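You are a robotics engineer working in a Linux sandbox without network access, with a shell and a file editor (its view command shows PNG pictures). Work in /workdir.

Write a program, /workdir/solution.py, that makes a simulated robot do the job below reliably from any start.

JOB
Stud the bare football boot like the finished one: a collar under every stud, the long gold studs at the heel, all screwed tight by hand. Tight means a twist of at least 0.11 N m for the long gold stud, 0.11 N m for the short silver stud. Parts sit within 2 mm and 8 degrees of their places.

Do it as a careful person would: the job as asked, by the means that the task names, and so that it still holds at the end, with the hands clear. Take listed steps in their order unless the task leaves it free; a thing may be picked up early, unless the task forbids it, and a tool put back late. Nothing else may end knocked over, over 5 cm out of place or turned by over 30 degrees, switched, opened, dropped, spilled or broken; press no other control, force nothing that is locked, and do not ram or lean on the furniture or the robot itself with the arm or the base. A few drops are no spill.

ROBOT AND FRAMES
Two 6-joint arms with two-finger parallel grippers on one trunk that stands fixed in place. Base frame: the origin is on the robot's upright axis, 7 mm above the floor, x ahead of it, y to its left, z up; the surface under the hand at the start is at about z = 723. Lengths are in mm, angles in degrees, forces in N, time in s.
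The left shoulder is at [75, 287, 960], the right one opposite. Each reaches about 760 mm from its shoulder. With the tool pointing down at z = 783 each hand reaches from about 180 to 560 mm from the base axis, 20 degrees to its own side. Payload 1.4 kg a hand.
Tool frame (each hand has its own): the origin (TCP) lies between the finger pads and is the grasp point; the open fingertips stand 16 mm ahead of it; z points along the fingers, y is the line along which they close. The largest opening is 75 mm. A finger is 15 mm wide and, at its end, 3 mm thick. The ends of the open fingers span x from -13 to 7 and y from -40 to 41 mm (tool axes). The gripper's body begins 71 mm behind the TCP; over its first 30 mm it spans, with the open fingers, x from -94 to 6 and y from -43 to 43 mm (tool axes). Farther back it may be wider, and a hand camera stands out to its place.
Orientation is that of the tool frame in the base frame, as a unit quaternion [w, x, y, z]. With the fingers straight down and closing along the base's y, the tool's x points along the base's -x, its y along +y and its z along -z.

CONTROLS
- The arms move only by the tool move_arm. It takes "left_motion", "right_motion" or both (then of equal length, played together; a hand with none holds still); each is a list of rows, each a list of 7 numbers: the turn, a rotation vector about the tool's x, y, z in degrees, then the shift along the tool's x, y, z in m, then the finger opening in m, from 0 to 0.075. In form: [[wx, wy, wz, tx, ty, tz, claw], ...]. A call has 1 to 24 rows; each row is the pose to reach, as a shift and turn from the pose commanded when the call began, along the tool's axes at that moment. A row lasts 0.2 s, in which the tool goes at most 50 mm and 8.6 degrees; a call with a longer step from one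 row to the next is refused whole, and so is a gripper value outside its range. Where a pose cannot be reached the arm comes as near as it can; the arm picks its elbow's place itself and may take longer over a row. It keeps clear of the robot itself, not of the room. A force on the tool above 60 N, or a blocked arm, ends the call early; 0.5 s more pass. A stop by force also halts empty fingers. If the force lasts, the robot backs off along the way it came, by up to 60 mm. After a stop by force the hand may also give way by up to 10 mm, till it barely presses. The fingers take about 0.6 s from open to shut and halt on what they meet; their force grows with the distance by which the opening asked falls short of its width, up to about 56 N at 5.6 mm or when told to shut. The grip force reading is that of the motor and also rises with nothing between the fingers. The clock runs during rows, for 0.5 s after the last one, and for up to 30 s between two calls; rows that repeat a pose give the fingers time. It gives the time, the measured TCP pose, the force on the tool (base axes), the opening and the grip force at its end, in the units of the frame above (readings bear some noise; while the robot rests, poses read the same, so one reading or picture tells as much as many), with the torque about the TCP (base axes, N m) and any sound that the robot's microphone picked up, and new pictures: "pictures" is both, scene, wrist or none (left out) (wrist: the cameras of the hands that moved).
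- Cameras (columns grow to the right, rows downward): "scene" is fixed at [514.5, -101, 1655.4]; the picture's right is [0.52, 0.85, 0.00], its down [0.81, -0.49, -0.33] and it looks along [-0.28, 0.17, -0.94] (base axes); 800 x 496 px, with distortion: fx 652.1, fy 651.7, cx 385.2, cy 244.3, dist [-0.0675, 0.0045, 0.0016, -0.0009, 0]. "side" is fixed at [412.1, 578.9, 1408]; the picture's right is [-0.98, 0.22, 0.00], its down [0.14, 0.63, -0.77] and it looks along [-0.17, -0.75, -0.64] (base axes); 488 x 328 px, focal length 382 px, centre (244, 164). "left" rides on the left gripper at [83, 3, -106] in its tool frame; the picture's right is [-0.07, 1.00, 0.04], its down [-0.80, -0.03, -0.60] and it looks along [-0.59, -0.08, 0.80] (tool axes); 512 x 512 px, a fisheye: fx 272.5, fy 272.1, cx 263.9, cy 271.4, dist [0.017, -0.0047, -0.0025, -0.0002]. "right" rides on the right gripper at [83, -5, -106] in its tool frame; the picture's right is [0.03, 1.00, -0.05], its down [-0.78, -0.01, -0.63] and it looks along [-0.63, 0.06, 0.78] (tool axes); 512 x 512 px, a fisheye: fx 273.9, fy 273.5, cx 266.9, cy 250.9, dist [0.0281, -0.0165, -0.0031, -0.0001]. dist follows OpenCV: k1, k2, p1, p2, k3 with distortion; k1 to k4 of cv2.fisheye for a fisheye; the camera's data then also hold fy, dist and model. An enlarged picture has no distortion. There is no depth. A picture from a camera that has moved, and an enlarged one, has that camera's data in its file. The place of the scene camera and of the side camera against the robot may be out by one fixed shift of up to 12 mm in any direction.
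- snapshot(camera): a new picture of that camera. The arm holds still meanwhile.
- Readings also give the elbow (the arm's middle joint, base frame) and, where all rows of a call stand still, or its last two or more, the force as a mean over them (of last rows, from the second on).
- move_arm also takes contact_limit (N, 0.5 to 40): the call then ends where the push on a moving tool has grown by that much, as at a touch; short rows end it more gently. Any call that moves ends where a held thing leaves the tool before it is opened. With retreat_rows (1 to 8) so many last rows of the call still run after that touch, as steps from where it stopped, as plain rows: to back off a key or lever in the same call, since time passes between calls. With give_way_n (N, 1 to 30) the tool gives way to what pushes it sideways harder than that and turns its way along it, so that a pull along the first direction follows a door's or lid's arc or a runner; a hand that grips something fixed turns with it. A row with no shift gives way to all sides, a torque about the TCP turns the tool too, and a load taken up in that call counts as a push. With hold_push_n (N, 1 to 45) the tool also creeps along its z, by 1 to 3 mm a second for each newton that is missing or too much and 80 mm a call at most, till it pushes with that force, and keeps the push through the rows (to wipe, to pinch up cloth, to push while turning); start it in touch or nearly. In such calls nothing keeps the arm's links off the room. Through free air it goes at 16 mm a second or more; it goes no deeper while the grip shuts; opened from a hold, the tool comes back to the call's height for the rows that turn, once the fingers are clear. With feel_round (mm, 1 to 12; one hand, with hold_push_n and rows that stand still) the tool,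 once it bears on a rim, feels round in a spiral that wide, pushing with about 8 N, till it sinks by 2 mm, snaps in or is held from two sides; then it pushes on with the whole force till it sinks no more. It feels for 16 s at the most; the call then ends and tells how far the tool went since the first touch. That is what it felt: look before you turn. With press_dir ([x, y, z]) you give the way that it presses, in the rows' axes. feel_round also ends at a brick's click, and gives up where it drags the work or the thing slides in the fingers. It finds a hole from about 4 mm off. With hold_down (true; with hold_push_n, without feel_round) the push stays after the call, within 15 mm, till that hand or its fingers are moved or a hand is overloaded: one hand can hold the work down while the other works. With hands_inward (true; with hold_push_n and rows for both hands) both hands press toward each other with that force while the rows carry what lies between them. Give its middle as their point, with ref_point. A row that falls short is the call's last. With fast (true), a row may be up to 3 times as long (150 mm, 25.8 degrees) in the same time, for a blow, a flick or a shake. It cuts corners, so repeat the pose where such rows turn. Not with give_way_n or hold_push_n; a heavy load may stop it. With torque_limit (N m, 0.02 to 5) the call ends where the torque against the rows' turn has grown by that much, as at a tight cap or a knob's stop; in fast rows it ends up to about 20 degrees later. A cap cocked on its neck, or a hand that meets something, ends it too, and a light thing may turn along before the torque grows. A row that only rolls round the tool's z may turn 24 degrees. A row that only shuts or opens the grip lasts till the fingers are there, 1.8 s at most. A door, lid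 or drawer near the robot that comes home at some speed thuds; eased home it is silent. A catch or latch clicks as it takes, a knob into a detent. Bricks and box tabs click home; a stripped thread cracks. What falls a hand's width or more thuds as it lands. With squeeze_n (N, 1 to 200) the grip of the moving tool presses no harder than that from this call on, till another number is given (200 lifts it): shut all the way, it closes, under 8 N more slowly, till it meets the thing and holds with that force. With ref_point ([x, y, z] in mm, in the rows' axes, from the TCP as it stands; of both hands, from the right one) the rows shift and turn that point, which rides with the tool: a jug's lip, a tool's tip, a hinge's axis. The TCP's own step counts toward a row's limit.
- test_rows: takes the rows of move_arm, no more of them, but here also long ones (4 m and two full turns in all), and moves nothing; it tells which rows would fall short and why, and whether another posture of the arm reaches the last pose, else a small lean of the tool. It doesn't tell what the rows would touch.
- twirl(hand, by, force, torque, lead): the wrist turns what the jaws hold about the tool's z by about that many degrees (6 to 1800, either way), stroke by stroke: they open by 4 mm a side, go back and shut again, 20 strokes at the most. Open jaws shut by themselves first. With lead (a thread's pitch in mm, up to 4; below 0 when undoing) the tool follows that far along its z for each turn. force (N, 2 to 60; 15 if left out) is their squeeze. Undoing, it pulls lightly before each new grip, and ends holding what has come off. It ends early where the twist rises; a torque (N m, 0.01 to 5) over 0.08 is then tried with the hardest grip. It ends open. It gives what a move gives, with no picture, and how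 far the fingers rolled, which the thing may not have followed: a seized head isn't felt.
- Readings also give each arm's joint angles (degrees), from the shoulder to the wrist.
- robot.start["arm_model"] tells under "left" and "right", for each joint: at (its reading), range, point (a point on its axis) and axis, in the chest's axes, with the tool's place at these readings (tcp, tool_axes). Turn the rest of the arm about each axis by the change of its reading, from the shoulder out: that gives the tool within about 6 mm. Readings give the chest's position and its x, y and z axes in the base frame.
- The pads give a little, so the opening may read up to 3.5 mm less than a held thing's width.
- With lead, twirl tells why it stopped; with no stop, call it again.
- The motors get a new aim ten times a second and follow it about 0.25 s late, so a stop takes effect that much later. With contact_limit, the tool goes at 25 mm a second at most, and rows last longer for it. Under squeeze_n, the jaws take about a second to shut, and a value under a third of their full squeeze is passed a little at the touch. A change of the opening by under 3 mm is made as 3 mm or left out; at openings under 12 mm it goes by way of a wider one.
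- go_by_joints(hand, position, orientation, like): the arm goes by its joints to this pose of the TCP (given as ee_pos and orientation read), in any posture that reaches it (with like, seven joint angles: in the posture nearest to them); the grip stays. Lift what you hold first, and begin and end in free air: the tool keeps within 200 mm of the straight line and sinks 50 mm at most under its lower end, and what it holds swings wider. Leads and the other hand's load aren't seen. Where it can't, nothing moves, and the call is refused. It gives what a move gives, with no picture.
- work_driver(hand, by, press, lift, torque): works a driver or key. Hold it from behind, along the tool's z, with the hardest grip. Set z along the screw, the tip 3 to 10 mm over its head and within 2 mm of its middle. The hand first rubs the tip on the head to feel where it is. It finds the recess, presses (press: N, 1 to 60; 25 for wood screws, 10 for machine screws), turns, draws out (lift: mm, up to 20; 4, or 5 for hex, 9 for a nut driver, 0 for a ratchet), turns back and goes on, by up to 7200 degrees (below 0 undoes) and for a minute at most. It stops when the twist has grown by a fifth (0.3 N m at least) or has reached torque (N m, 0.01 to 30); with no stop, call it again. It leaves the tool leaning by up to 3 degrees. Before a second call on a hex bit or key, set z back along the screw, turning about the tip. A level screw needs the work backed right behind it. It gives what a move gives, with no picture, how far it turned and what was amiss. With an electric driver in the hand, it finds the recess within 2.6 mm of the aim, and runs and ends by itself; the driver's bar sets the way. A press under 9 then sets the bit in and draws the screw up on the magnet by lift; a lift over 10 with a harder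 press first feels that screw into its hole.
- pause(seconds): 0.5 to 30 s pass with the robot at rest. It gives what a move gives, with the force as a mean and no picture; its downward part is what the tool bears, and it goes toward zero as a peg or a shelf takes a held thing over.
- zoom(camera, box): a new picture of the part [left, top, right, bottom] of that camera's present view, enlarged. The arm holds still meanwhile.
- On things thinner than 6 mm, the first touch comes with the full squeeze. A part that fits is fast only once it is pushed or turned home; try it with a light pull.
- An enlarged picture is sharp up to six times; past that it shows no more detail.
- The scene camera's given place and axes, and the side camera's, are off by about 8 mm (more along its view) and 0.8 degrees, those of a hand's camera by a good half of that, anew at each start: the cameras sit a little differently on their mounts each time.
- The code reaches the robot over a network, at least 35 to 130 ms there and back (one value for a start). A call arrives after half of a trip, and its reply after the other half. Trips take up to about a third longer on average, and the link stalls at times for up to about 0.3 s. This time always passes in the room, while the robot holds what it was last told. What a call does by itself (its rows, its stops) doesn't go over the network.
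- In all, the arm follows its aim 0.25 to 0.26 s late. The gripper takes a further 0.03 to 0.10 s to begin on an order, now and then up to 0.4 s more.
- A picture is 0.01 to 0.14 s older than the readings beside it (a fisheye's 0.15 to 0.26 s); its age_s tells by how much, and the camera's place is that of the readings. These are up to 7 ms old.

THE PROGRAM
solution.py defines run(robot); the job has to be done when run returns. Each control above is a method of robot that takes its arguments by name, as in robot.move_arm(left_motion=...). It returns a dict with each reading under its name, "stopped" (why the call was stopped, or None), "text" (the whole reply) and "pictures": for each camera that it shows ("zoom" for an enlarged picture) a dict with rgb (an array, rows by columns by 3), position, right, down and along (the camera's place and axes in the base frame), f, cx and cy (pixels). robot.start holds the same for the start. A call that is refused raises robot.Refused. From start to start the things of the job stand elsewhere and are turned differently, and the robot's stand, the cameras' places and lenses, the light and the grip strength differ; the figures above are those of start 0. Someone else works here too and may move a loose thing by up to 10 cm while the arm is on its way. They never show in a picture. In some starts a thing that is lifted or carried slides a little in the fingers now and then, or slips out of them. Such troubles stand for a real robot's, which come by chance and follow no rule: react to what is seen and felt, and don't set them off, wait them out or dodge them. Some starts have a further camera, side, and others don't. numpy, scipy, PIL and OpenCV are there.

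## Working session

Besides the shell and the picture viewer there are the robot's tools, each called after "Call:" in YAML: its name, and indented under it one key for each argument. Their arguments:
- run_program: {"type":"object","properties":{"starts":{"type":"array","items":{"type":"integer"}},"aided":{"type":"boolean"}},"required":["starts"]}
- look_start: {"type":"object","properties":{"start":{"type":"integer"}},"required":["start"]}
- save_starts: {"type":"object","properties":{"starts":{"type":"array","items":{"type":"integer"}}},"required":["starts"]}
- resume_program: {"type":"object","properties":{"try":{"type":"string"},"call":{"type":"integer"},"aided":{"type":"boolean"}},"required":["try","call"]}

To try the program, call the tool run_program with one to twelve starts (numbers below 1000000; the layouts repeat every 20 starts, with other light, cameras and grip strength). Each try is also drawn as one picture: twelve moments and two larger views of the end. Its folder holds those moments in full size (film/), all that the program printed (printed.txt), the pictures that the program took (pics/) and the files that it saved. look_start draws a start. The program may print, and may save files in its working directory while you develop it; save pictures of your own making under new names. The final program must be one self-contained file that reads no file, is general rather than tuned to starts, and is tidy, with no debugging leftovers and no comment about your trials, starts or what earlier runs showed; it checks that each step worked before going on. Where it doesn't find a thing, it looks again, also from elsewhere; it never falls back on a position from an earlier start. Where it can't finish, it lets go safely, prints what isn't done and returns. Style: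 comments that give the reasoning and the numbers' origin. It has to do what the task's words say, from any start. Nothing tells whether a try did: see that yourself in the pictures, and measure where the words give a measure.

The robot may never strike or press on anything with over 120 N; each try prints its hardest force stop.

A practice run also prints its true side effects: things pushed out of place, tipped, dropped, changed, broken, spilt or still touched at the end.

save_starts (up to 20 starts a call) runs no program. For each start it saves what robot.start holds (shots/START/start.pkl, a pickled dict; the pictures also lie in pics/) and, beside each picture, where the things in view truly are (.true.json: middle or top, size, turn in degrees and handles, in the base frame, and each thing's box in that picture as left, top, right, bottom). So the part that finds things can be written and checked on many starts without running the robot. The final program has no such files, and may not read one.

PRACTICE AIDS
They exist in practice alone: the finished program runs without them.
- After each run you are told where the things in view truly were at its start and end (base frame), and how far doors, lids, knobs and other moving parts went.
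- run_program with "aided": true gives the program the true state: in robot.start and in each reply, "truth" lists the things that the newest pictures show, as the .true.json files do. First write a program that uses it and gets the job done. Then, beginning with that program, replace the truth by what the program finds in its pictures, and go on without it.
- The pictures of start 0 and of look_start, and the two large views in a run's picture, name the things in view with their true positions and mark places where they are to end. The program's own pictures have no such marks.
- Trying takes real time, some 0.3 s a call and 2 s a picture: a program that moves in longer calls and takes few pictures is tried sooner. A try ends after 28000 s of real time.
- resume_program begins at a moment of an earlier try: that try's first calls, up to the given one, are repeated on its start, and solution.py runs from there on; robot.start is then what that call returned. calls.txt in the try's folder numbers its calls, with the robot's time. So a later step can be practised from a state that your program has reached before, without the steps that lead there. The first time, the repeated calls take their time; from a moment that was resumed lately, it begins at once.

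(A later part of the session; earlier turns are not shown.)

```bash
cd /workdir && cat dev/src/65_parts.py dev/src/75_search.py dev/src/85_handling.py dev/src/95_job.py
```

```text
# ---------------------------------------------------------------------------------------------
# Recognising loose parts
# ---------------------------------------------------------------------------------------------

# What a part can lie on, from the top down.
FLOORS = np.vstack([BOOT[:3], BOOT[:3] + TO_FINISHED, RACK, STAND[0], STAND[0] + TO_FINISHED, BOARD, TABLE])
SEEN = 10  # mm of evidence; a whole part in plain view gives 20 to 70


def floor_hit(eye, ray, height):
    """Where a line of sight first comes so low over a floor."""
    hits = eye + np.outer(FLOORS[:, 2] + FLOORS[:, 5] + height - eye[2], ray / min(ray[2], -1e-3))
    real = (distances(hits, FLOORS).diagonal() < height + 0.2) & ((hits - eye) @ ray > 0)
    return hits[np.r_[real[:-1], True].argmax()]


def set_on(shape, point=(0, 0, 0)):
    """A part as it stands on a socket at that point, before any turn."""
    return Thing(shape, shift(point + (0 if shape is COLLAR else BUSH.top + THREAD_LENGTH) * Z))


def on_a_socket(part):
    return norm(set_on(part.shape, SOCKETS).waist - part.waist).min() < 12


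def resting(shape, rotation, eye, ray):
    """The part so turned, with its waist on a line of sight, on the floor, peg, rack or socket that is there."""
    part = Thing(shape, pose(rotation))
    waist = floor_hit(eye, ray, part.waist[2] - part.corners[:, 2].min())
    seats = np.vstack([(PEGS if shape is COLLAR else RACK_HOLES) + part.waist, set_on(shape, SOCKETS).waist])
    seated = eye + np.outer((seats[:, 2] - eye[2]) / ray[2], ray)
    if part.axis[2] > 0.9 and norm(seats - seated).min() < 6:
        waist = seated[norm(seats - seated).argmin()]
    return Thing(shape, pose(rotation, waist - part.waist))


def has_its_colour(picture, part, if_hidden=False):
    """Whether the picture has the part's colour where the part should show. Red against blue is about 1
    for silver, 2 for the wooden rack and over 2.5 for the others; on the way from red to yellow, a
    collar's hue is at 0.2 to 0.5 and gold's at 0.5 to 0.8."""
    angles, heights = grid(np.arange(0, 360, 30), np.linspace(1, part.shape.top - 1, 7))
    inside = carry(part.frame, about(Z, angles) @ X * (6.5 if part.shape is COLLAR else 4) + np.outer(heights, Z))
    shown = picture.shows(inside, part)
    if shown.mean() < 0.3:
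        return if_hidden
    red, green, blue = np.median(picture.colours(picture.pixels(inside[shown])), axis=0) + 4
    hue = (green - blue) / max(red - blue, 1)
    if part.shape is COLLAR:
        return red > 2 * blue and red > 1.35 * green and hue < 0.58
    return red > 2.5 * blue and hue > 0.47 if part.shape is GOLD else red < 1.7 * blue


def recognise(picture, shape, point, radius):
    """The part that best explains the picture, resting in any way within radius mm of a point, and
    the evidence for it."""
    eye = place_of(picture.frame)
    ray = unit(point - eye)
    spins = [0] if shape is COLLAR else [0, 12, 24, 36, 48]
    best = (Thing(shape, shift(point)), 0.0)
    # By the edge of the board or of the boot's stand, either end of a stud may lie up on that step.
    by_step = shape is not COLLAR and np.abs(distances(np.r_[point[:2], -20], np.array([BOARD, STAND[0]]))).min() < 19
    lying = itertools.product((90, 110, 67) if by_step else [90], np.arange(0, 360, 7.5).reshape(6, -1))
    for lean, yaws in ((0, spins), (180, spins), *lying):
        guesses = [resting(shape, about(Z, yaw) @ about(Y, lean), eye, ray) for yaw in yaws]
        _, guess, moved = picture.best_match(guesses, radius)
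        guess = resting(shape, axes_of(guess.frame), eye, picture.rays(picture.pixels(guess.waist) + moved)[0])
        if has_its_colour(picture, guess):
            part = picture.fit(guess, [1, 1, 0.1, 0.5, 0.5, 5])
            best = max(best, (part, picture.evidence(part) * (0.85 if lean % 90 else 1)), key=lambda pair: pair[1])
    return best


# ---------------------------------------------------------------------------------------------
# Searching the bench for the loose parts
# ---------------------------------------------------------------------------------------------

NEEDED = {COLLAR: 6, GOLD: 2, SILVER: 4}


def lacking(bench):
    """The kinds of which some part is not accounted for."""
    shapes = [part.shape for part in bench.things + [bench.held] if part]
    return [shape for shape, count in NEEDED.items() if shapes.count(shape) < count]


def scan(bench, name):
    """Looks closely at each small unknown thing that a camera sees, and takes the likeliest for
    the parts that are lacking."""
    whole = bench.picture(name)
    bench.take_bearings(name, whole)
    eye, views, finds = place_of(whole.frame), [], []

    def unknown(point):
        known = np.array([thing.middle for thing in bench.things + bench.bushes + FINISHED_COLLARS + FINISHED_STUDS])
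        return norm(np.cross(known - eye, unit(point - eye))).min() > 11

    for pixel in whole.corner_spots(0.7 if name == "scene" else 1.3)[:150]:
        ray = whole.rays(pixel)[0]
        point = floor_hit(eye, ray, 6)
        if not (-225 < point[0] < 230 and -480 < point[1] < 400 and ray @ whole.frame[:3, 2] > 0.7
                and whole.grain(point) > 0.55 and whole.shows(point[None])[0] and unknown(point)):
            continue
        around = point + 20 * np.array([X, -X, Y, -Y])
        view = next((view for view in views if view.holds(around).all()), None)
        if view is None:
            view = bench.picture(name, point, 35)
            views.append(view)
        finds += [recognise(view, shape, point, 14) for shape in lacking(bench)]
    for part, evidence in sorted(finds, key=lambda find: -find[1]):
        refuted = sum(other.shape is part.shape and norm(other.waist - part.waist) < 6 for other in bench.phantoms)
        if evidence > SEEN * 4 ** refuted and unknown(part.middle) and part.shape in lacking(bench):
            bench.loose.append(part)
            #P P('  found', name, part.shape.name, part.waist, part.axis, evidence)


def search_from_above(bench):
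    """Finds the board and the loose parts anew with the scene camera."""
    for arm in bench.arms.values():
        bench.park(arm)
    bench.calibration.loosen("board", 1)
    bench.calibration.loosen("boot", 2)
    sure = bench.calibration.doubt("scene", None, PEGS[0]) < 8
    if not (sure and len(bench.take_bearings("scene", bench.picture("scene"))) >= 8 or bench.find_board("scene")):
        bench.look_round()
        return
    bench.loose = [part for part in bench.loose if on_a_socket(part)
                   and has_its_colour(bench.picture("scene", part.waist, 35), part, if_hidden=True)]
    view = bench.picture("scene", PEGS.mean(0), 80)
    for collar in STOCK:
        part, evidence = recognise(view, COLLAR, collar.waist, 2)
        if evidence > 3 * SEEN and norm(view.pixels(part.waist) - view.pixels(collar.waist)) < 2.5 * view.grain(part.waist):
            bench.loose.append(collar)
    scan(bench, "scene")


def search_by_hand(bench, shape):
    """Takes a hand's camera round the boots, which hide some of the board from above, till it finds
    a part of that kind."""
    for x, y in ((40, -280), (10, -150), (30, -10), (-140, -280), (-140, -80), (0, 130), (60, -390), (-140, 150)):
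        point = np.array([x, y, 0.0])
        arm = min(bench.arms.values(), key=lambda arm: norm(bench.shoulder(arm) - point) - 250 * (arm in bench.surveyed))
        bench.take_up(arm)
        places = point + bench.random.uniform([-160, -140, 50], [40, 140, 220], (800, 3))
        yaws, tilts = bench.random.uniform([-90, -30], [90, 40], (800, 2)).T
        postures = arm.solve(pose(attitude(yaws, tilts), places), spare=4)
        postures = postures[bench.space(arm).room(postures) > 25]
        if len(postures):
            # The point should show just beyond the fingertips, and from not too far.
            seen = carry(inverse(bench.calibration.camera(arm.hand, postures)), point)
            bench.travel(arm, postures[(unit(seen) @ unit(np.array([0, -0.35, 1])) - norm(seen) / 3000).argmax()])
            scan(bench, arm.hand)
        if any(part.shape is shape for part in bench.loose):
            return


# ---------------------------------------------------------------------------------------------
# Taking parts up and putting them down
# ---------------------------------------------------------------------------------------------

CARRYING_SQUEEZE = 24  # N


def gripping(arm, shape):
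    """Whether the fingers have closed on such a part across its axis. The pads give by 1 to 2 mm."""
    return 14 < arm.gap < 19 if shape is COLLAR else HEX_FLATS - 2.2 < arm.gap < HEX_CORNERS + 0.5


def examine(bench, part):
    """Looks closely at a loose part and gives it as it is now."""
    seen, evidence = recognise(bench.look(part.waist), part.shape, part.waist, 8)
    #P P('  examine', part.shape.name, evidence, seen.waist - part.waist, part.axis, seen.axis)
    if evidence < SEEN:
        bench.loose.remove(part)
        bench.phantoms.append(part)
        raise Setback(f"a {part.shape.name} is no longer where it was seen")
    if part in STOCK and norm(seen.waist - part.waist) < 2.5:
        return part
    bench.loose[bench.loose.index(part)] = seen
    return seen


def close_in(bench, grasp, socket):
    """Goes over the part and looks at it, till the grasp planned for what it sees is the one at hand.
    Gives None if this hand cannot get at it after all."""
    for _ in range(4):
        #P P(' grasp', grasp.arm.hand, grasp.part.shape.name, grasp.part.waist, 'cost', grasp.cost, 'gap', grasp.gap, 'yaw', yaw_of(level_axes(grasp.grip)[:, 0]), 'tilt', np.degrees(np.arcsin(-grasp.grip[2, 0])), grasp.direct)
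        bench.approach(grasp.grip, [grasp.part], grasp.gap)
        earlier, part = grasp, examine(bench, grasp.part)
        grasp = choose_grasp(bench, [grasp.arm], [part], socket, like=earlier.grip)
        if not grasp and norm(part.waist - earlier.part.waist) < 2:
            return earlier._replace(part=part, direct=False)
        if not grasp or norm(step_between(earlier.grip, grasp.grip)) < 9:
            return grasp
    raise Setback(f"it is not clear how a {grasp.part.shape.name} lies")


def come_down(bench, grip, part):
    """Takes the hand the last way to a grip frame round a part, lining it up before the fingertips pass it."""
    arm, axes, relative = bench.working, level_axes(grip), inverse(part.frame) @ grip
    halfway = 15 * unit(place_of(arm.grip) - place_of(grip))
    # Once the fingertips touch the floor they stick, so they are lined up again just above it.
    for short, pace, tolerance in ((halfway, 0.3, [1.5, 1, 2, 3, 3, 3]), (2 * Z, 0.15, [0.5, 0.8, 0.8, 2, 2, 3])):
        arm.glide(shift(short) @ part.frame @ relative, pace)
        bench.look(part.waist)
        arm.settle(shift(short) @ part.frame @ relative, tolerance, axes, tries=9)
    if arm.settle(part.frame @ relative, [0.9, 1.2, 0.55, 2, 2, 3], axes, tries=8) > 3.5:
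        raise Setback("the fingers did not get down to their place")


def pick_up(bench, grasp):
    arm, part = grasp.arm, grasp.part
    bench.misses.append(grasp.grip)
    come_down(bench, grasp.grip, part)
    arm.set_fingers(0, CARRYING_SQUEEZE)
    #P P('  closed', arm.gap, arm.reply[arm.hand + '_grip_force'], step_between(grasp.grip, arm.grip))
    if arm.gap < 4 or (grasp.direct and not gripping(arm, part.shape)):
        arm.set_fingers(grasp.gap)
        raise Setback(f"the fingers did not get hold of a {part.shape.name}")
    bench.misses.pop()
    bench.loose.remove(part)
    bench.held = as_held(part, arm.grip)
    if stance(part) == 0:
        arm.glide(shift((THREAD_LENGTH + 3) * Z) @ arm.grip, 0.15)  # straight off its peg or out of its hole
    bench.withdraw(arm)


def check_grip(bench):
    if bench.working.gap < 4:
        name, bench.held = bench.held.shape.name, None
        raise Setback(f"a {name} slipped out of the fingers")


def see_held(bench):
    """Takes the hand's bearings and measures how the part sits in the fingers, where it may have slid
    or swung. Gives the picture."""
    check_grip(bench)
    arm, picture = bench.working, bench.look(place_of(bench.carried.frame))
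    part, side = bench.carried, arm.grip[:3, 1]
    ahead = unit(np.cross(side, np.cross(part.waist - place_of(picture.frame), side)))
    axes, fits = np.c_[ahead, side, np.cross(ahead, side)], []
    # The pads bear on a stud's flats or on its corners. A swing has to explain the picture clearly
    # better than none, since an outline looks much the same from above and from below.
    for swings, trust in (([0], 1), ([8, 16, 26, 38], 0.85), ([-8, -16, -26, -38], 0.85)):
        swing, spin = grid(swings, [0] if part.shape is COLLAR else [0, 30])
        frames = pose(about(side, swing), part.waist) @ shift(-part.waist) @ part.frame @ pose(about(Z, spin))
        _, guess, moved = picture.best_match([Thing(part.shape, frame) for frame in frames], 6)
        fit = picture.fit(picture.slid(guess, moved, ahead), [1, 0.5, 1, 1, 1 if trust == 1 else 4, 3], axes)
        fits.append((trust * picture.evidence(fit), fit))
    seen = max(fits, key=lambda pair: pair[0])[1]
    #P P('    held', np.array([f[0] for f in fits]), (step_between(part.frame @ shift(4 * Z), seen.frame @ shift(4 * Z)).reshape(2, 3) @ axes).ravel()[:5], 'gap', arm.gap)
    if picture.evidence(seen) < SEEN or not gripping(arm, part.shape):
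        raise Setback(f"the {part.shape.name} no longer sits well in the fingers")
    bench.held = Thing(part.shape, inverse(arm.grip) @ seen.frame)
    return picture


def set_aside(bench, socket):
    """Puts the held part down where it is easier to take."""
    check_grip(bench)
    arm, grip = bench.working, resting_place(bench, socket)
    #P P(' aside', place_of(grip), yaw_of(level_axes(grip)[:, 0]))
    bench.approach(grip, [bench.held])
    check_grip(bench)
    arm.glide(shift(4 * Z) @ grip, 0.25)
    bench.look(bench.carried.waist)
    arm.settle(grip, [4, 4, 0.6, 3, 3, 3], tries=6)
    bench.loose.append(bench.carried)
    bench.held = None
    arm.set_fingers(arm.gap + 14)
    bench.withdraw(arm)


def fetch(bench, socket, shape):
    """Ends with a part of that kind in a hand that can set it on the socket."""
    for _ in range(6):
        if not any(part.shape is shape for part in bench.loose):
            search_by_hand(bench, shape)
        parts = [part for part in bench.loose if part.shape is shape]
        parts = list(filter(on_a_socket, parts)) or parts  # one that was left there is in the way
        if not parts:
            raise Setback(f"no loose {shape.name} is to be seen")
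        grasp = choose_grasp(bench, [bench.working, bench.other(bench.working)], parts, socket)
        if not grasp:
            raise Setback(f"no hand can get at a {shape.name}")
        known = grasp.arm in bench.surveyed  # if not, the plan is made anew with the arm as it truly is
        bench.take_up(grasp.arm)
        grasp = known and close_in(bench, grasp, socket)
        if grasp:
            pick_up(bench, grasp)
            if grasp.direct:
                return
            set_aside(bench, socket)
    raise Setback(f"no {shape.name} could be taken the right way round")


# ---------------------------------------------------------------------------------------------
# The job
# ---------------------------------------------------------------------------------------------

NAMES = [f"{row} {place}" for row in ("far", "near") for place in ("heel", "middle", "toe")]
PATIENCE = 6  # setbacks at one step before it is left undone


def take_stock(bench):
    """Gets the hands out of the way and finds the board and the loose parts."""
    arm = bench.working or bench.arms["right"]
    if arm.gap < 4:
        bench.held = None
    if not bench.held and arm.opening == 0:
        arm.set_fingers(OPEN)
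    bench.take_up(arm)
    search_from_above(bench)


def do_step(bench, socket, shape, setbacks):
    if (socket, shape) not in bench.fitted:
        # A part that is still in the hand gets a second try if its hold will do; after that it is taken afresh.
        held = bench.held
        if held and not (held.shape is shape and setbacks % 2 and can_set(bench, bench.working, socket, shape, hold_of(held))):
            set_aside(bench, socket)
        if not bench.held:
            fetch(bench, socket, shape)
        fit_part(bench, socket, shape)
    if shape is not COLLAR:
        twist = screw_down(bench, socket)
        check_seat(bench, socket)
        bench.tight.add(socket)
        print(f"{NAMES[socket]}: {shape.name} on its collar, twisted with {twist:.2f} N m")


def steps_left(bench):
    """Collars before studs, and far sockets first, so that the hand need not reach over a stud."""
    order = np.argsort(-norm(SOCKETS - bench.shoulder(bench.arms["right"])))
    return ([(socket, COLLAR) for socket in order if (socket, COLLAR) not in bench.fitted]
            + [(socket, STUDS[socket]) for socket in order if socket not in bench.tight])


def do_job(bench):
    setbacks, up_to_date = Counter(), False
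    while True:
        steps = [(socket, shape) for socket, shape in steps_left(bench)
                 if setbacks[socket, shape] < PATIENCE and (shape is COLLAR or (socket, COLLAR) in bench.fitted)]
        if not steps:
            return
        try:
            #P P('STEP', steps[0][0], steps[0][1].name, 'time', bench.arms['right'].reply['time'])
            if not up_to_date:
                take_stock(bench)
            do_step(bench, *steps[0], setbacks[steps[0]])
            up_to_date = True
        except (Setback, bench.robot.Refused) as trouble:
            print(f"{NAMES[steps[0][0]]}: {trouble}")
            #P P('SETBACK', trouble); LIMIT(sum(setbacks.values()))
            setbacks[steps[0]] += 1
            up_to_date = False


def stand_clear(bench):
    """Puts down what is still held, lets go and folds the arms."""
    arm = bench.working
    try:
        if bench.held and arm.gap > 4:
            set_aside(bench, 0)
        arm.set_fingers(OPEN)
        bench.park(arm)
    except (Setback, bench.robot.Refused) as trouble:
        print(f"The {arm.hand} hand is not back at rest: {trouble}")


def run(robot):
    bench = Bench(robot)
    try:
        bench.begin()
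        do_job(bench)
    except (Setback, robot.Refused) as trouble:
        print(trouble)
    if bench.working:
        stand_clear(bench)
    undone = [f"{NAMES[socket]} {shape.name}" for socket, shape in steps_left(bench)]
    print("Not done: " + ", ".join(undone) if undone else "All six studs are on their collars and tight.")
```

```bash
cd /workdir && cat dev/src/80_plans.py dev/src/90_fitting.py
```

```text
# ---------------------------------------------------------------------------------------------
# Planning. The sole is too high and too far off for a hand that points straight down, so the
# hand leans, and holds parts with the corner of its pads. Its "hold" is the tilt that it has
# while the part is upright. A stud that lies is taken from its head's side with the fingers
# swung back, which gives a hold of 90 degrees more than the tilt.
# ---------------------------------------------------------------------------------------------

BITE = 3.1  # the pads' corner reaches past the waist, to 0.9 mm short of what the part is set on
SEAT = COLLAR.top - SINK  # how high over its socket a tight stud's hexagon lies
TURNING_HEIGHT = SEAT + 4.2  # the pads' corner then has half the hexagon, and keeps off the collar
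PAD_WIDTH = 13.5
OPEN = 30  # leaves 6 mm beside a collar, and as much between a finger and the next socket's
SETTING_TILTS = {0: (42, 36, 48, 52, 30, 56), 90: (58, 54, 63, 68, 72), 180: ()}  # by stance, the best first
LEANS = {COLLAR: 10, GOLD: 0, SILVER: 0}  # how far a part leans back toward the hand as it is set on

Grasp = namedtuple("Grasp", "cost arm part grip gap direct")


def stance(part):
    """0 for a part that is upright, 90 for one that lies and 180 for one that is upside down."""
    return 90 * round(np.degrees(np.arccos(np.clip(part.axis[2], -1, 1))) / 90)


def holds_for(part):
    """The holds that a grasp on a resting part should give, the best first."""
    return [tilt - LEANS[part.shape] for tilt in SETTING_TILTS[stance(part)]]


def hold_of(held):
    return np.degrees(np.arctan2(-held.axis[0], -held.axis[2]))


def as_held(part, grip):
    """The part in the grip frame, once the pads have centred and squared it."""
    ahead = level_axes(grip)[:, 0]
    axis = np.copysign(1, part.axis @ ahead) * ahead if stance(part) == 90 else part.axis
    axis = unit(axis @ axes_of(grip) * [1, 0, 1])
    held = Thing(part.shape, pose(np.c_[Y, np.cross(axis, Y), axis]))
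    return Thing(part.shape, shift(carry(inverse(grip), part.waist) * [1, 0, 1] - held.waist) @ held.frame)


def grips_on(part, yaws, tilts):
    """Grip frames that have a resting part's waist well inside the pads."""
    lying = stance(part) == 90
    # How far the fingertips reach down past the waist: beside a part that lies, nearly to the floor.
    depth = (HEX_FLATS / 2 - 0.5 if lying else BITE) + (2 if lying and part.shape is COLLAR else 0)
    rise, slope = depth if lying else 1, np.tan(np.radians(np.maximum(tilts, 1)))
    back = np.where(tilts < 0, BITE + 0.4, (np.minimum(rise / slope, PAD_WIDTH) - rise * slope) / 2)
    up = PAD_WIDTH * np.sin(np.radians(np.maximum(-tilts, 0))) - depth
    return pose(attitude(yaws, tilts), part.waist - back[:, None] * (about(Z, yaws) @ X) + np.outer(up, Z))


def swing(bench, arm, socket, grip):
    """The longest run of poses, 10 degrees apart and clockwise, that a grip frame can take round a
    socket. It is given as heading along X, with the socket for its origin."""
    centre = bench.sockets[socket]
    grips = pose(about(Z, bench.heading(arm, centre) + np.arange(130, -131, -10)), centre) @ grip
    ignoring = [bench.held, bench.fitted.get((socket, STUDS[socket]))]
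    free = bench.space(arm, OPEN, ignoring).access(grips, spare=1) > 0
    runs = np.split(np.arange(len(free)), np.nonzero(np.diff(free))[0] + 1)
    return grips[max((run for run in runs if free[run[0]]), key=len, default=[])]


def stretch(bench, socket, grips, count):
    """So many grip frames from the middle of a run, beginning where no other stud blocks the camera's view."""
    studs = [part.waist for (at, shape), part in bench.fitted.items() if at != socket and shape is not COLLAR]
    studs = carry(inverse(grips[:len(grips) - count + 1]), np.reshape(studs, (-1, 3)))
    blocked = ((np.abs(studs[..., 1]) < HEX_CORNERS) & (studs[..., 2] < 0) & (norm(studs) < 140)).any(1)
    first = (100 * blocked + np.abs(np.arange(len(blocked)) - (len(blocked) - 1) / 2)).argmin()
    return grips[first:first + count]


def can_set(bench, arm, socket, shape, hold):
    """Whether the arm can set a part on the socket with that hold; a stud it must also turn by 60 degrees."""
    grip = pose(attitude(0, hold + LEANS[shape]), set_on(shape).waist - BITE * Z)
    return len(swing(bench, arm, socket, grip)) >= (4 if shape is COLLAR else 8)


def best_grasp(bench, arm, part, holds, like=None):
    """The arm's best way to take a part, or None. It is direct if it gives one of the holds."""
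    lying, proper = stance(part) == 90, [hold - stance(part) for hold in holds_for(part)] or [42, 52, 30]
    tilts = proper + ([0, 8, 15, 30, 44] if lying else [15, 0])
    # Hard by the rack, the hand may have to move ahead or aside till the part is only just inside its pads.
    offsets = ([0, -2, 2, -4, 4, -7, 7], [0, -2, 2]) if lying else ([0], [0])
    turns, tilts, ahead, aside = grid(np.arange(0, 360, 10), tilts, *offsets)
    yaws = turns + lying * yaw_of(part.axis)
    sides = about(Z, yaws) @ Y
    grips = shift(ahead[:, None] * np.cross(sides, Z) + aside[:, None] * sides) @ grips_on(part, yaws, tilts)
    across, _, inward = -carry(inverse(grips) @ part.frame, np.outer([4, part.shape.top - 4], Z)).T
    inside = (ahead == 0) | (np.min([across, inward, PAD_WIDTH - across], 0) > 1.8).any(0)
    direct = (np.isin(tilts + stance(part), holds) & (turns * lying == 0) & (ahead == 0) & (aside == 0)
              & (abs(part.axis[2]) * lying < 0.1))
    makeshift = (100 + 25 * lying * np.abs(np.sin(np.radians(turns))) + np.abs(tilts - (10 if lying else 44)) / 3
                 + 2 * np.abs(ahead) + np.abs(aside))
    cost = np.where(direct, np.abs(tilts - proper[0]), np.where(inside, makeshift, np.inf))
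    cost += np.abs((yaws + 180 - bench.heading(arm, part.waist)) % 360 - 180) / 20
    for miss in bench.misses:
        cost += 40 * (norm(step_between(miss, grips)) < 15)
    if like is not None:
        cost -= 8 * (norm(step_between(like, grips)[:, 3:]) < 6)
    # The fingers open by 7 mm a side more than the part is wide, or by less where it is cramped.
    gaps = np.array([21, 25, 29, 33, 41])
    spare = gaps[:, None] / 2 - np.abs(sides @ (part.corners - part.waist).T - aside[:, None]).max(1)
    costs = cost + np.interp(spare, [1.8, 3.2, 7, 10], [30, 12, 0, 0], np.inf, np.inf)
    best = Grasp(np.inf, *[None] * 5)
    for low, high in itertools.pairwise((-np.inf, 10, 50, 108, 120, 135, 150, 170, np.inf)):
        for gap, cost in zip(gaps, costs):
            tried = np.nonzero((cost >= low) & (cost < min(high, best.cost)))[0]
            for k, room in zip(tried, bench.space(arm, gap, [part]).access(grips[tried]) if len(tried) else []):
                total = cost[k] + 6 * max(2.8 - room, 0)
                if room and total < best.cost:
                    best = Grasp(total, arm, part, grips[k], gap, direct[k])
    return best if best.arm else None


def choose_grasp(bench, arms, parts, socket, like=None):
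    """The best way to take one of the parts, or None. Changing arms is only worth it for a direct grasp."""
    found = []
    for rank, arm in enumerate(arms):
        holds = [hold for hold in {hold for part in parts for hold in holds_for(part)}
                 if can_set(bench, arm, socket, parts[0].shape, hold)]
        grasps = [best_grasp(bench, arm, part, holds, like) for part in parts]
        found += [(grasp.cost + 50 * rank, grasp) for grasp in grasps if grasp]
        if any(cost < 50 for cost, _ in found):
            break
    return min(found, key=lambda pair: pair[0])[1] if found else None


def clear_spots(bench):
    """Places on the board and the table, 25 mm from any edge and 40 mm from any other part."""
    xs, ys = grid(np.arange(-175, -20, 28.0), np.arange(-380, 221, 40.0))
    spots = np.c_[xs, ys, np.full(len(xs), -1.0)]
    beyond = np.abs(spots[:, :2]) - BOARD[3:5] - BOARD[6]
    spots[:, 2] = np.where(beyond.max(1) > 0, TABLE_Z, 0)
    others = np.array([*PEGS, *(part.waist for part in bench.loose)])
    return spots[(np.abs(beyond.max(1)) > 20) & (distances(spots, RACK[None])[:, 0] > 20)
                 & (norm(spots[:, None] - others).min(1) > 40)]


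def resting_place(bench, socket):
    """The grip frame at which to put the held part down, if possible so that a direct grasp can follow."""
    arm, held = bench.working, bench.held
    # A stud would topple if it were stood on its thread. The last 20 degrees a part may drop by itself.
    wanted = (hold_of(held) - np.array([0, 90, -90] if held.shape is COLLAR else [90, -90]) + 180) % 360 - 180
    tilts = np.clip(wanted, -38, 44)  # beyond these, the gripper's body or its camera meets the floor
    tilt = tilts[np.maximum(np.abs(tilts - wanted), 20).argmin()]
    part = Thing(held.shape, pose(attitude(0, tilt)) @ held.frame)
    height = 0.5 - min(part.corners[:, 2].min(), PAD_WIDTH * np.sin(np.radians(min(tilt, 0))))
    spots = clear_spots(bench)
    index, yaws = grid(np.arange(len(spots)), np.arange(0, 360, 20))
    moves = pose(about(Z, yaws), spots[index] + height * Z)
    moves = moves[bench.space(arm, arm.gap + 14, [held]).access(moves @ pose(attitude(0, tilt))) > 2.4]
    if not len(moves):
        raise Setback(f"there is no place to put the {held.shape.name} down")
    merit = np.zeros(len(moves))
    for taker in (arm, bench.other(arm)):
        holds = [hold for hold in holds_for(part) if can_set(bench, taker, socket, held.shape, hold)]
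        for rank, hold in enumerate(holds):
            grip = grips_on(part, np.array([yaw_of(part.axis) * stance(part) / 90]), np.array([hold - stance(part)]))
            space = bench.space(taker, OPEN + 8, [held])  # with room for the part to land a little off
            merit = np.maximum(merit, (space.access(moves @ grip, spare=6) > 2.4) * (1000 - 100 * rank))
            if merit.any():
                break
        if merit.any():
            break
    #P P('  resting', hold_of(held), tilt, len(moves), (merit > 0).sum(), taker.hand, holds)
    merit -= norm(place_of(moves) - place_of(arm.grip)) + 200 * (moves[:, 0, 3] < -160)  # not by the table's edge
    return moves[merit.argmax()] @ pose(attitude(0, tilt))


def best_stroke(bench, arm, socket):
    """The grip frames of the widest stroke round a stud, with the socket for their origin; None if there
    is none. Its flats come round every 60 degrees, and the closing pads make up for 10 that are missing."""
    runs = [swing(bench, arm, socket, pose(attitude(0, hold), TURNING_HEIGHT * Z)) for hold in (42, 48, 36, 54, 60)]
    grips = max(runs, key=lambda run: min(len(run) // 6, 3))
    counts = [count for count in (6, 7, 12, 13, 18, 19) if count <= len(grips)]
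    return shift(-bench.sockets[socket]) @ stretch(bench, socket, grips, counts[-1]) if counts else None


# ---------------------------------------------------------------------------------------------
# Fitting collars and studs
# ---------------------------------------------------------------------------------------------

LEAD = 0.8  # mm a turn, as on any M5 thread
TIGHT = 0.16  # N m: the 0.11 that is asked for, and twice the scatter of the reading
BRISK = 1.35  # the pace at which a stroke takes nearly the 8.6 degrees that a row allows


def see_fitted(bench, socket, shape, height):
    """Looks at the part that should be on a socket at about that height; None if it is not there or not upright."""
    picture = bench.look(bench.sockets[socket] + (height + 4) * Z)
    at = bench.sockets[socket] + height * Z
    ahead = unit((at - place_of(picture.frame)) * [1, 1, 0])
    spins = [0] if shape is COLLAR else range(0, 60, 6)
    _, guess, moved = picture.best_match([Thing(shape, pose(about(Z, spin), at)) for spin in spins], 5)
    part = picture.fit(picture.slid(guess, moved, ahead), [0.1, 0.5, 1, 4, 2, 10], np.c_[ahead, np.cross(Z, ahead), Z])
    #P A = np.c_[ahead, np.cross(Z, ahead), Z]; free = picture.fit(part, [2, .5, 1, 1, 1, 3], A)
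    #P P('    fitted', shape.name[:6], picture.evidence(part), (place_of(part.frame) - bench.sockets[socket]) @ A, np.degrees(part.axis @ A)[:2], 'free', (place_of(free.frame) - bench.sockets[socket]) @ A)
    off = norm((place_of(part.frame) - at)[:2])
    return part if picture.evidence(part) > SEEN / 2 and off < 2 and part.axis[2] > np.cos(np.radians(8)) else None


def height_of(part):
    return part.frame[2, 3] - SOCKETS[0, 2]


def bring(bench, socket, count):
    """Takes the held part near its socket. Gives a grip frame in which its lower end is on the bush, and
    from which the hand can go on clockwise through so many poses."""
    held, grip = bench.held, pose(attitude(0, hold_of(bench.held) + LEANS[bench.held.shape]))
    grip = shift(BUSH.top * Z - carry(grip @ held.frame, held.shape.bottom * Z)) @ grip
    grips = swing(bench, bench.working, socket, grip)
    #P P(' bring', socket, held.shape.name, 'hold', hold_of(held), 'run', len(grips), 'corner', place_of(grip))
    if len(grips) < count:
        raise Setback(f"the {held.shape.name} cannot be brought to its socket the way it is held")
    grip = stretch(bench, socket, grips, count)[0]
    bench.approach(grip, [held])
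    return grip


def lower_onto(bench, socket, grip, offset, leeway):
    """Lines the held part up over the bush, by eye, and lets it down. It is to land at an offset from
    the bush's middle, give or take the leeway ahead and sideways."""
    arm, shape, (ahead, side, _) = bench.working, bench.held.shape, level_axes(grip).T
    up, hover = -unit(arm.slopes(angles=arm.path(grip))[:3, 1]), 5 if shape is COLLAR else 7
    axes = np.c_[unit(np.cross(side, up)), unit(np.cross(up, np.cross(side, up))), up]
    for look in range(10):
        picture = see_held(bench)
        top, end = bench.sockets[socket] + BUSH.top * Z + offset, bench.held.frame @ shift(shape.bottom * Z)
        goal = pose(attitude(yaw_of(ahead), hold_of(bench.held) + LEANS[shape]) @ axes_of(end), top + hover * up)
        off = (place_of(arm.grip @ end) - top) @ axes
        #P P('   off', off)
        if norm(step_between(arm.grip @ end, goal)[:5]) > 5:
            arm.glide(shift(up) @ goal @ inverse(end), 0.25)
        elif norm(off[:2] / leeway) > 1 + look / 5:
            arm.settle(goal, [*leeway, 1.5, 2.5, 2, 5], axes, end)
        else:
            break
    else:
        raise Setback(f"a {shape.name} could not be lined up with its socket")
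    if shape is not COLLAR:
        collar = picture.fit(bench.fitted[socket, COLLAR], [2, 1, 1, 1, 1, 1], level_axes(grip))
        if picture.evidence(collar) < -SEEN / 2 or not has_its_colour(picture, collar, if_hidden=True):
            bench.loose.append(bench.fitted.pop((socket, COLLAR)))
            raise Setback("a collar is gone from its socket")
    arm.sink(off[2] + (7 if shape is COLLAR else 4))
    #P P('   down', (place_of(arm.grip @ end) - top + offset) @ level_axes(grip))
    check_grip(bench)


def slides_on(bench, socket):
    """Pushes a collar that leans on the bush's near edge ahead. That edge then lies in its bore and
    guides it; let straight down, it would have to be right to within 0.3 mm."""
    for push in range(3):
        if push:
            bench.working.sink(7, ahead=1.5)
        collar, top = bench.carried, bench.sockets[socket] + BUSH.top * Z
        #P P('   slid', (place_of(collar.frame) - top) @ level_axes(bench.working.grip), bench.working.grip[2, 3] - SOCKETS[0, 2])
        if norm((place_of(collar.frame) - top)[:2]) > 3.5:
            return False
        if height_of(collar) < BUSH.top - 1.7:
            return True
    return bench.working.grip[2, 3] < SOCKETS[0, 2] + 1  # it is caught, but the fingertips bear on the socket


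def fit_collar(bench, socket):
    arm, grip = bench.working, bring(bench, socket, 1)
    for aside in (0, 0.7, -0.7):
        lower_onto(bench, socket, grip, aside * grip[:3, 1] - 1.2 * arm.outward, [0.6, 0.25])
        if slides_on(bench, socket):
            break
        arm.sink(-8)
    else:
        raise Setback("a collar does not go over its bush")
    bench.fitted[socket, COLLAR], bench.held = Thing(COLLAR, shift(bench.sockets[socket] - SINK * Z)), None
    arm.relax()
    arm.set_fingers(OPEN)
    seen = see_fitted(bench, socket, COLLAR, 0)
    if not seen or abs(height_of(seen)) > 1.5:
        del bench.fitted[socket, COLLAR]
        raise Setback("a collar did not stay on its socket")


def comes_off(bench, socket):
    """A light pull on a gripped stud: the soft arm makes a few newtons of an aim that lies 8 mm higher."""
    arm, before = bench.working, bench.working.grip
    arm.sink(-8)
    #P P('   pull', step_between(before, arm.grip), arm.gap)
    if step_between(before, arm.grip)[2] < 4:
        arm.relax()
        return False
    bench.held = as_held(bench.fitted.pop((socket, STUDS[socket])), before)
    return True


def start_thread(bench, socket):
    """Stands the held stud on its bush and turns it, pressing lightly, till the thread has caught."""
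    arm, shape, grip = bench.working, bench.held.shape, bring(bench, socket, 7)
    for ahead in (0, 1.2, -1.2, 2.4, -2.4):  # along the line of sight, where the camera is least sure
        lower_onto(bench, socket, grip, ahead * level_axes(grip)[:, 0], [0.35, 0.25])
        tip = carry(bench.carried.frame, shape.bottom * Z)
        if tip[2] > SOCKETS[0, 2] + BUSH.top + 2.2:  # it has landed on the collar
            arm.sink(-5)
            continue
        # From here on the stud may be fast, and whatever goes wrong, the hand must let go before it leaves.
        bench.fitted[socket, shape], bench.held = bench.carried, None
        #P g = arm.grip
        arm.follow(arm.path(pose(about(Z, -10.0 * np.arange(1, 7)), tip) @ shift(-tip) @ arm.grip), press=3)
        #P P('   turned', carry(arm.grip @ inverse(g), tip) - bench.sockets[socket] - BUSH.top * Z, arm.gap)
        if not comes_off(bench, socket):
            return
    raise Setback(f"the thread of a {shape.name} does not catch")


def fit_part(bench, socket, shape):
    """Puts the held part on its socket. One that is lost on the way may have dropped there, straight
    or askew; it is then taken up again for the next try."""
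    try:
        (fit_collar if shape is COLLAR else start_thread)(bench, socket)
    except Setback as trouble:
        #P P('  trouble', trouble)
        arm, part = bench.working, set_on(shape, bench.sockets[socket])
        if (socket, shape) not in bench.fitted and (arm.gap < 4 or not bench.held):
            bench.held = None
            bench.loose.append(part)
            arm.set_fingers(OPEN)
            grasp = best_grasp(bench, arm, part, holds_for(part))
            if grasp:
                bench.approach(grasp.grip, [part], grasp.gap)
                if has_its_colour(bench.look(part.waist), part):
                    pick_up(bench, grasp)
        raise trouble


def tighten(arm, stroke):
    """Turns the gripped stud in steps of 5 degrees till it stands fast and its corners force the jaws
    apart. Gives the greatest twist on it, or None if it ran free. Joint friction shows in the torque,
    so the readings taken while it runs free are the zero."""
    path, closed, twist = arm.path(stroke), arm.gap, 0
    for before, after in zip(path, path[1:]):
        arm.sides = np.sign(after - before)
        for angles in ((before + after) / 2, after):
            arm.send([arm.leading(angles)])
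            reading = arm.reply[arm.hand + "_moment"][2]
            twist, closed = max(twist, reading - np.median(arm.idle_twists)), min(closed, arm.gap)
            #P TW.append((reading, float(round(arm.gap, 1))))
            if arm.gap > closed + 0.55 or twist > 2 * TIGHT:
                arm.relax()
                return twist
            arm.idle_twists.append(reading)
    return None


def go_to_stud(bench, socket):
    """Has a hand that can turn the started stud go there. Gives its stroke, with the socket for its origin."""
    stud = bench.fitted[socket, STUDS[socket]]
    for arm in (bench.working, bench.other(bench.working)):
        bench.take_up(arm)
        arm.set_fingers(OPEN)
        stroke = best_stroke(bench, arm, socket)
        if stroke is not None:
            #P P(' stroke', arm.hand, len(stroke), np.degrees(np.arcsin(-stroke[0][2, 0])), yaw_of(level_axes(stroke[0])[:, 0]))
            if norm(place_of(arm.grip) - stud.waist) > 12:
                grip = shift(bench.sockets[socket] + 2 * Z) @ stroke[0]
                bench.approach(grip, [stud])
                come_down(bench, grip, stud)
            return stroke
    raise Setback(f"no hand can turn a {stud.shape.name}")


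def screw_down(bench, socket):
    """Runs a started stud down stroke by stroke, and tightens it."""
    poses = go_to_stud(bench, socket)
    arm, shape, turns = bench.working, STUDS[socket], len(poses) // 6 / 6
    height = height_of(bench.fitted[socket, shape])
    heights, lift, squeeze = [], 0, 35

    def stroke():
        return shift(bench.sockets[socket] + (max(height + 2 - TURNING_HEIGHT, 0) + lift) * Z) @ poses

    for _ in range(int(12 / turns)):  # twice the turns that the thread has left
        arm.set_fingers(OPEN)
        back = np.arange(norm(step_between(arm.grip, stroke())).argmin(), -1, -1)
        arm.follow(arm.path(shift(np.outer(np.minimum(back, 2), Z)) @ stroke()[back]), BRISK)
        stud = see_fitted(bench, socket, shape, height)
        if stud:
            bench.fitted[socket, shape], height = stud, height_of(stud)
        heights.append(height)
        stalled = not stud or (len(heights) > 1 / turns and heights[-1 - round(1 / turns)] - height < LEAD / 3)
        running = height - SEAT > LEAD * turns + 0.15 and not stalled
        arm.settle(stroke()[0], [1.3, 1.1, 1.2, 3, 3, 4] if running else [1, 0.8, 1, 2, 2, 3], level_axes(poses[0]))
        arm.set_fingers(0, 12 if running else squeeze)
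        #P P('   closed', arm.gap, 'height', height, running, arm.reply['time'])
        if arm.gap < 4:
            del bench.fitted[socket, shape]
            raise Setback(f"a {shape.name} is not on its socket")
        if arm.gap > HEX_CORNERS + 0.5 and lift < 2:  # the fingertips have caught the collar
            lift += 0.5
        elif stalled and comes_off(bench, socket):
            raise Setback(f"the thread of a {shape.name} has not caught")
        elif running:
            arm.follow(arm.path(stroke()[1:]), BRISK, press=1)
            #P P('   ran', step_between(stroke()[-1], arm.grip)[:3], arm.gap, arm.reply[arm.hand + '_moment'][2])
            height -= LEAD * turns
        elif (twist := tighten(arm, stroke())) is not None:
            #P P('   tighten', twist, np.array(TW[-6:]).T.tolist(), len(TW), np.median(arm.idle_twists)); TW.clear()
            if twist >= TIGHT:
                return twist
            squeeze = 55
    raise Setback(f"a {shape.name} does not get tight")


def check_seat(bench, socket):
    """Lets go of a tight stud and makes sure that it is down on its collar."""
    shape = STUDS[socket]
    bench.working.set_fingers(OPEN)
    stud = see_fitted(bench, socket, shape, SEAT)
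    if not stud or abs(height_of(stud) - SEAT) > 1:
        raise Setback(f"a {shape.name} stands fast, but not on its collar")
    bench.fitted[socket, shape] = stud
```

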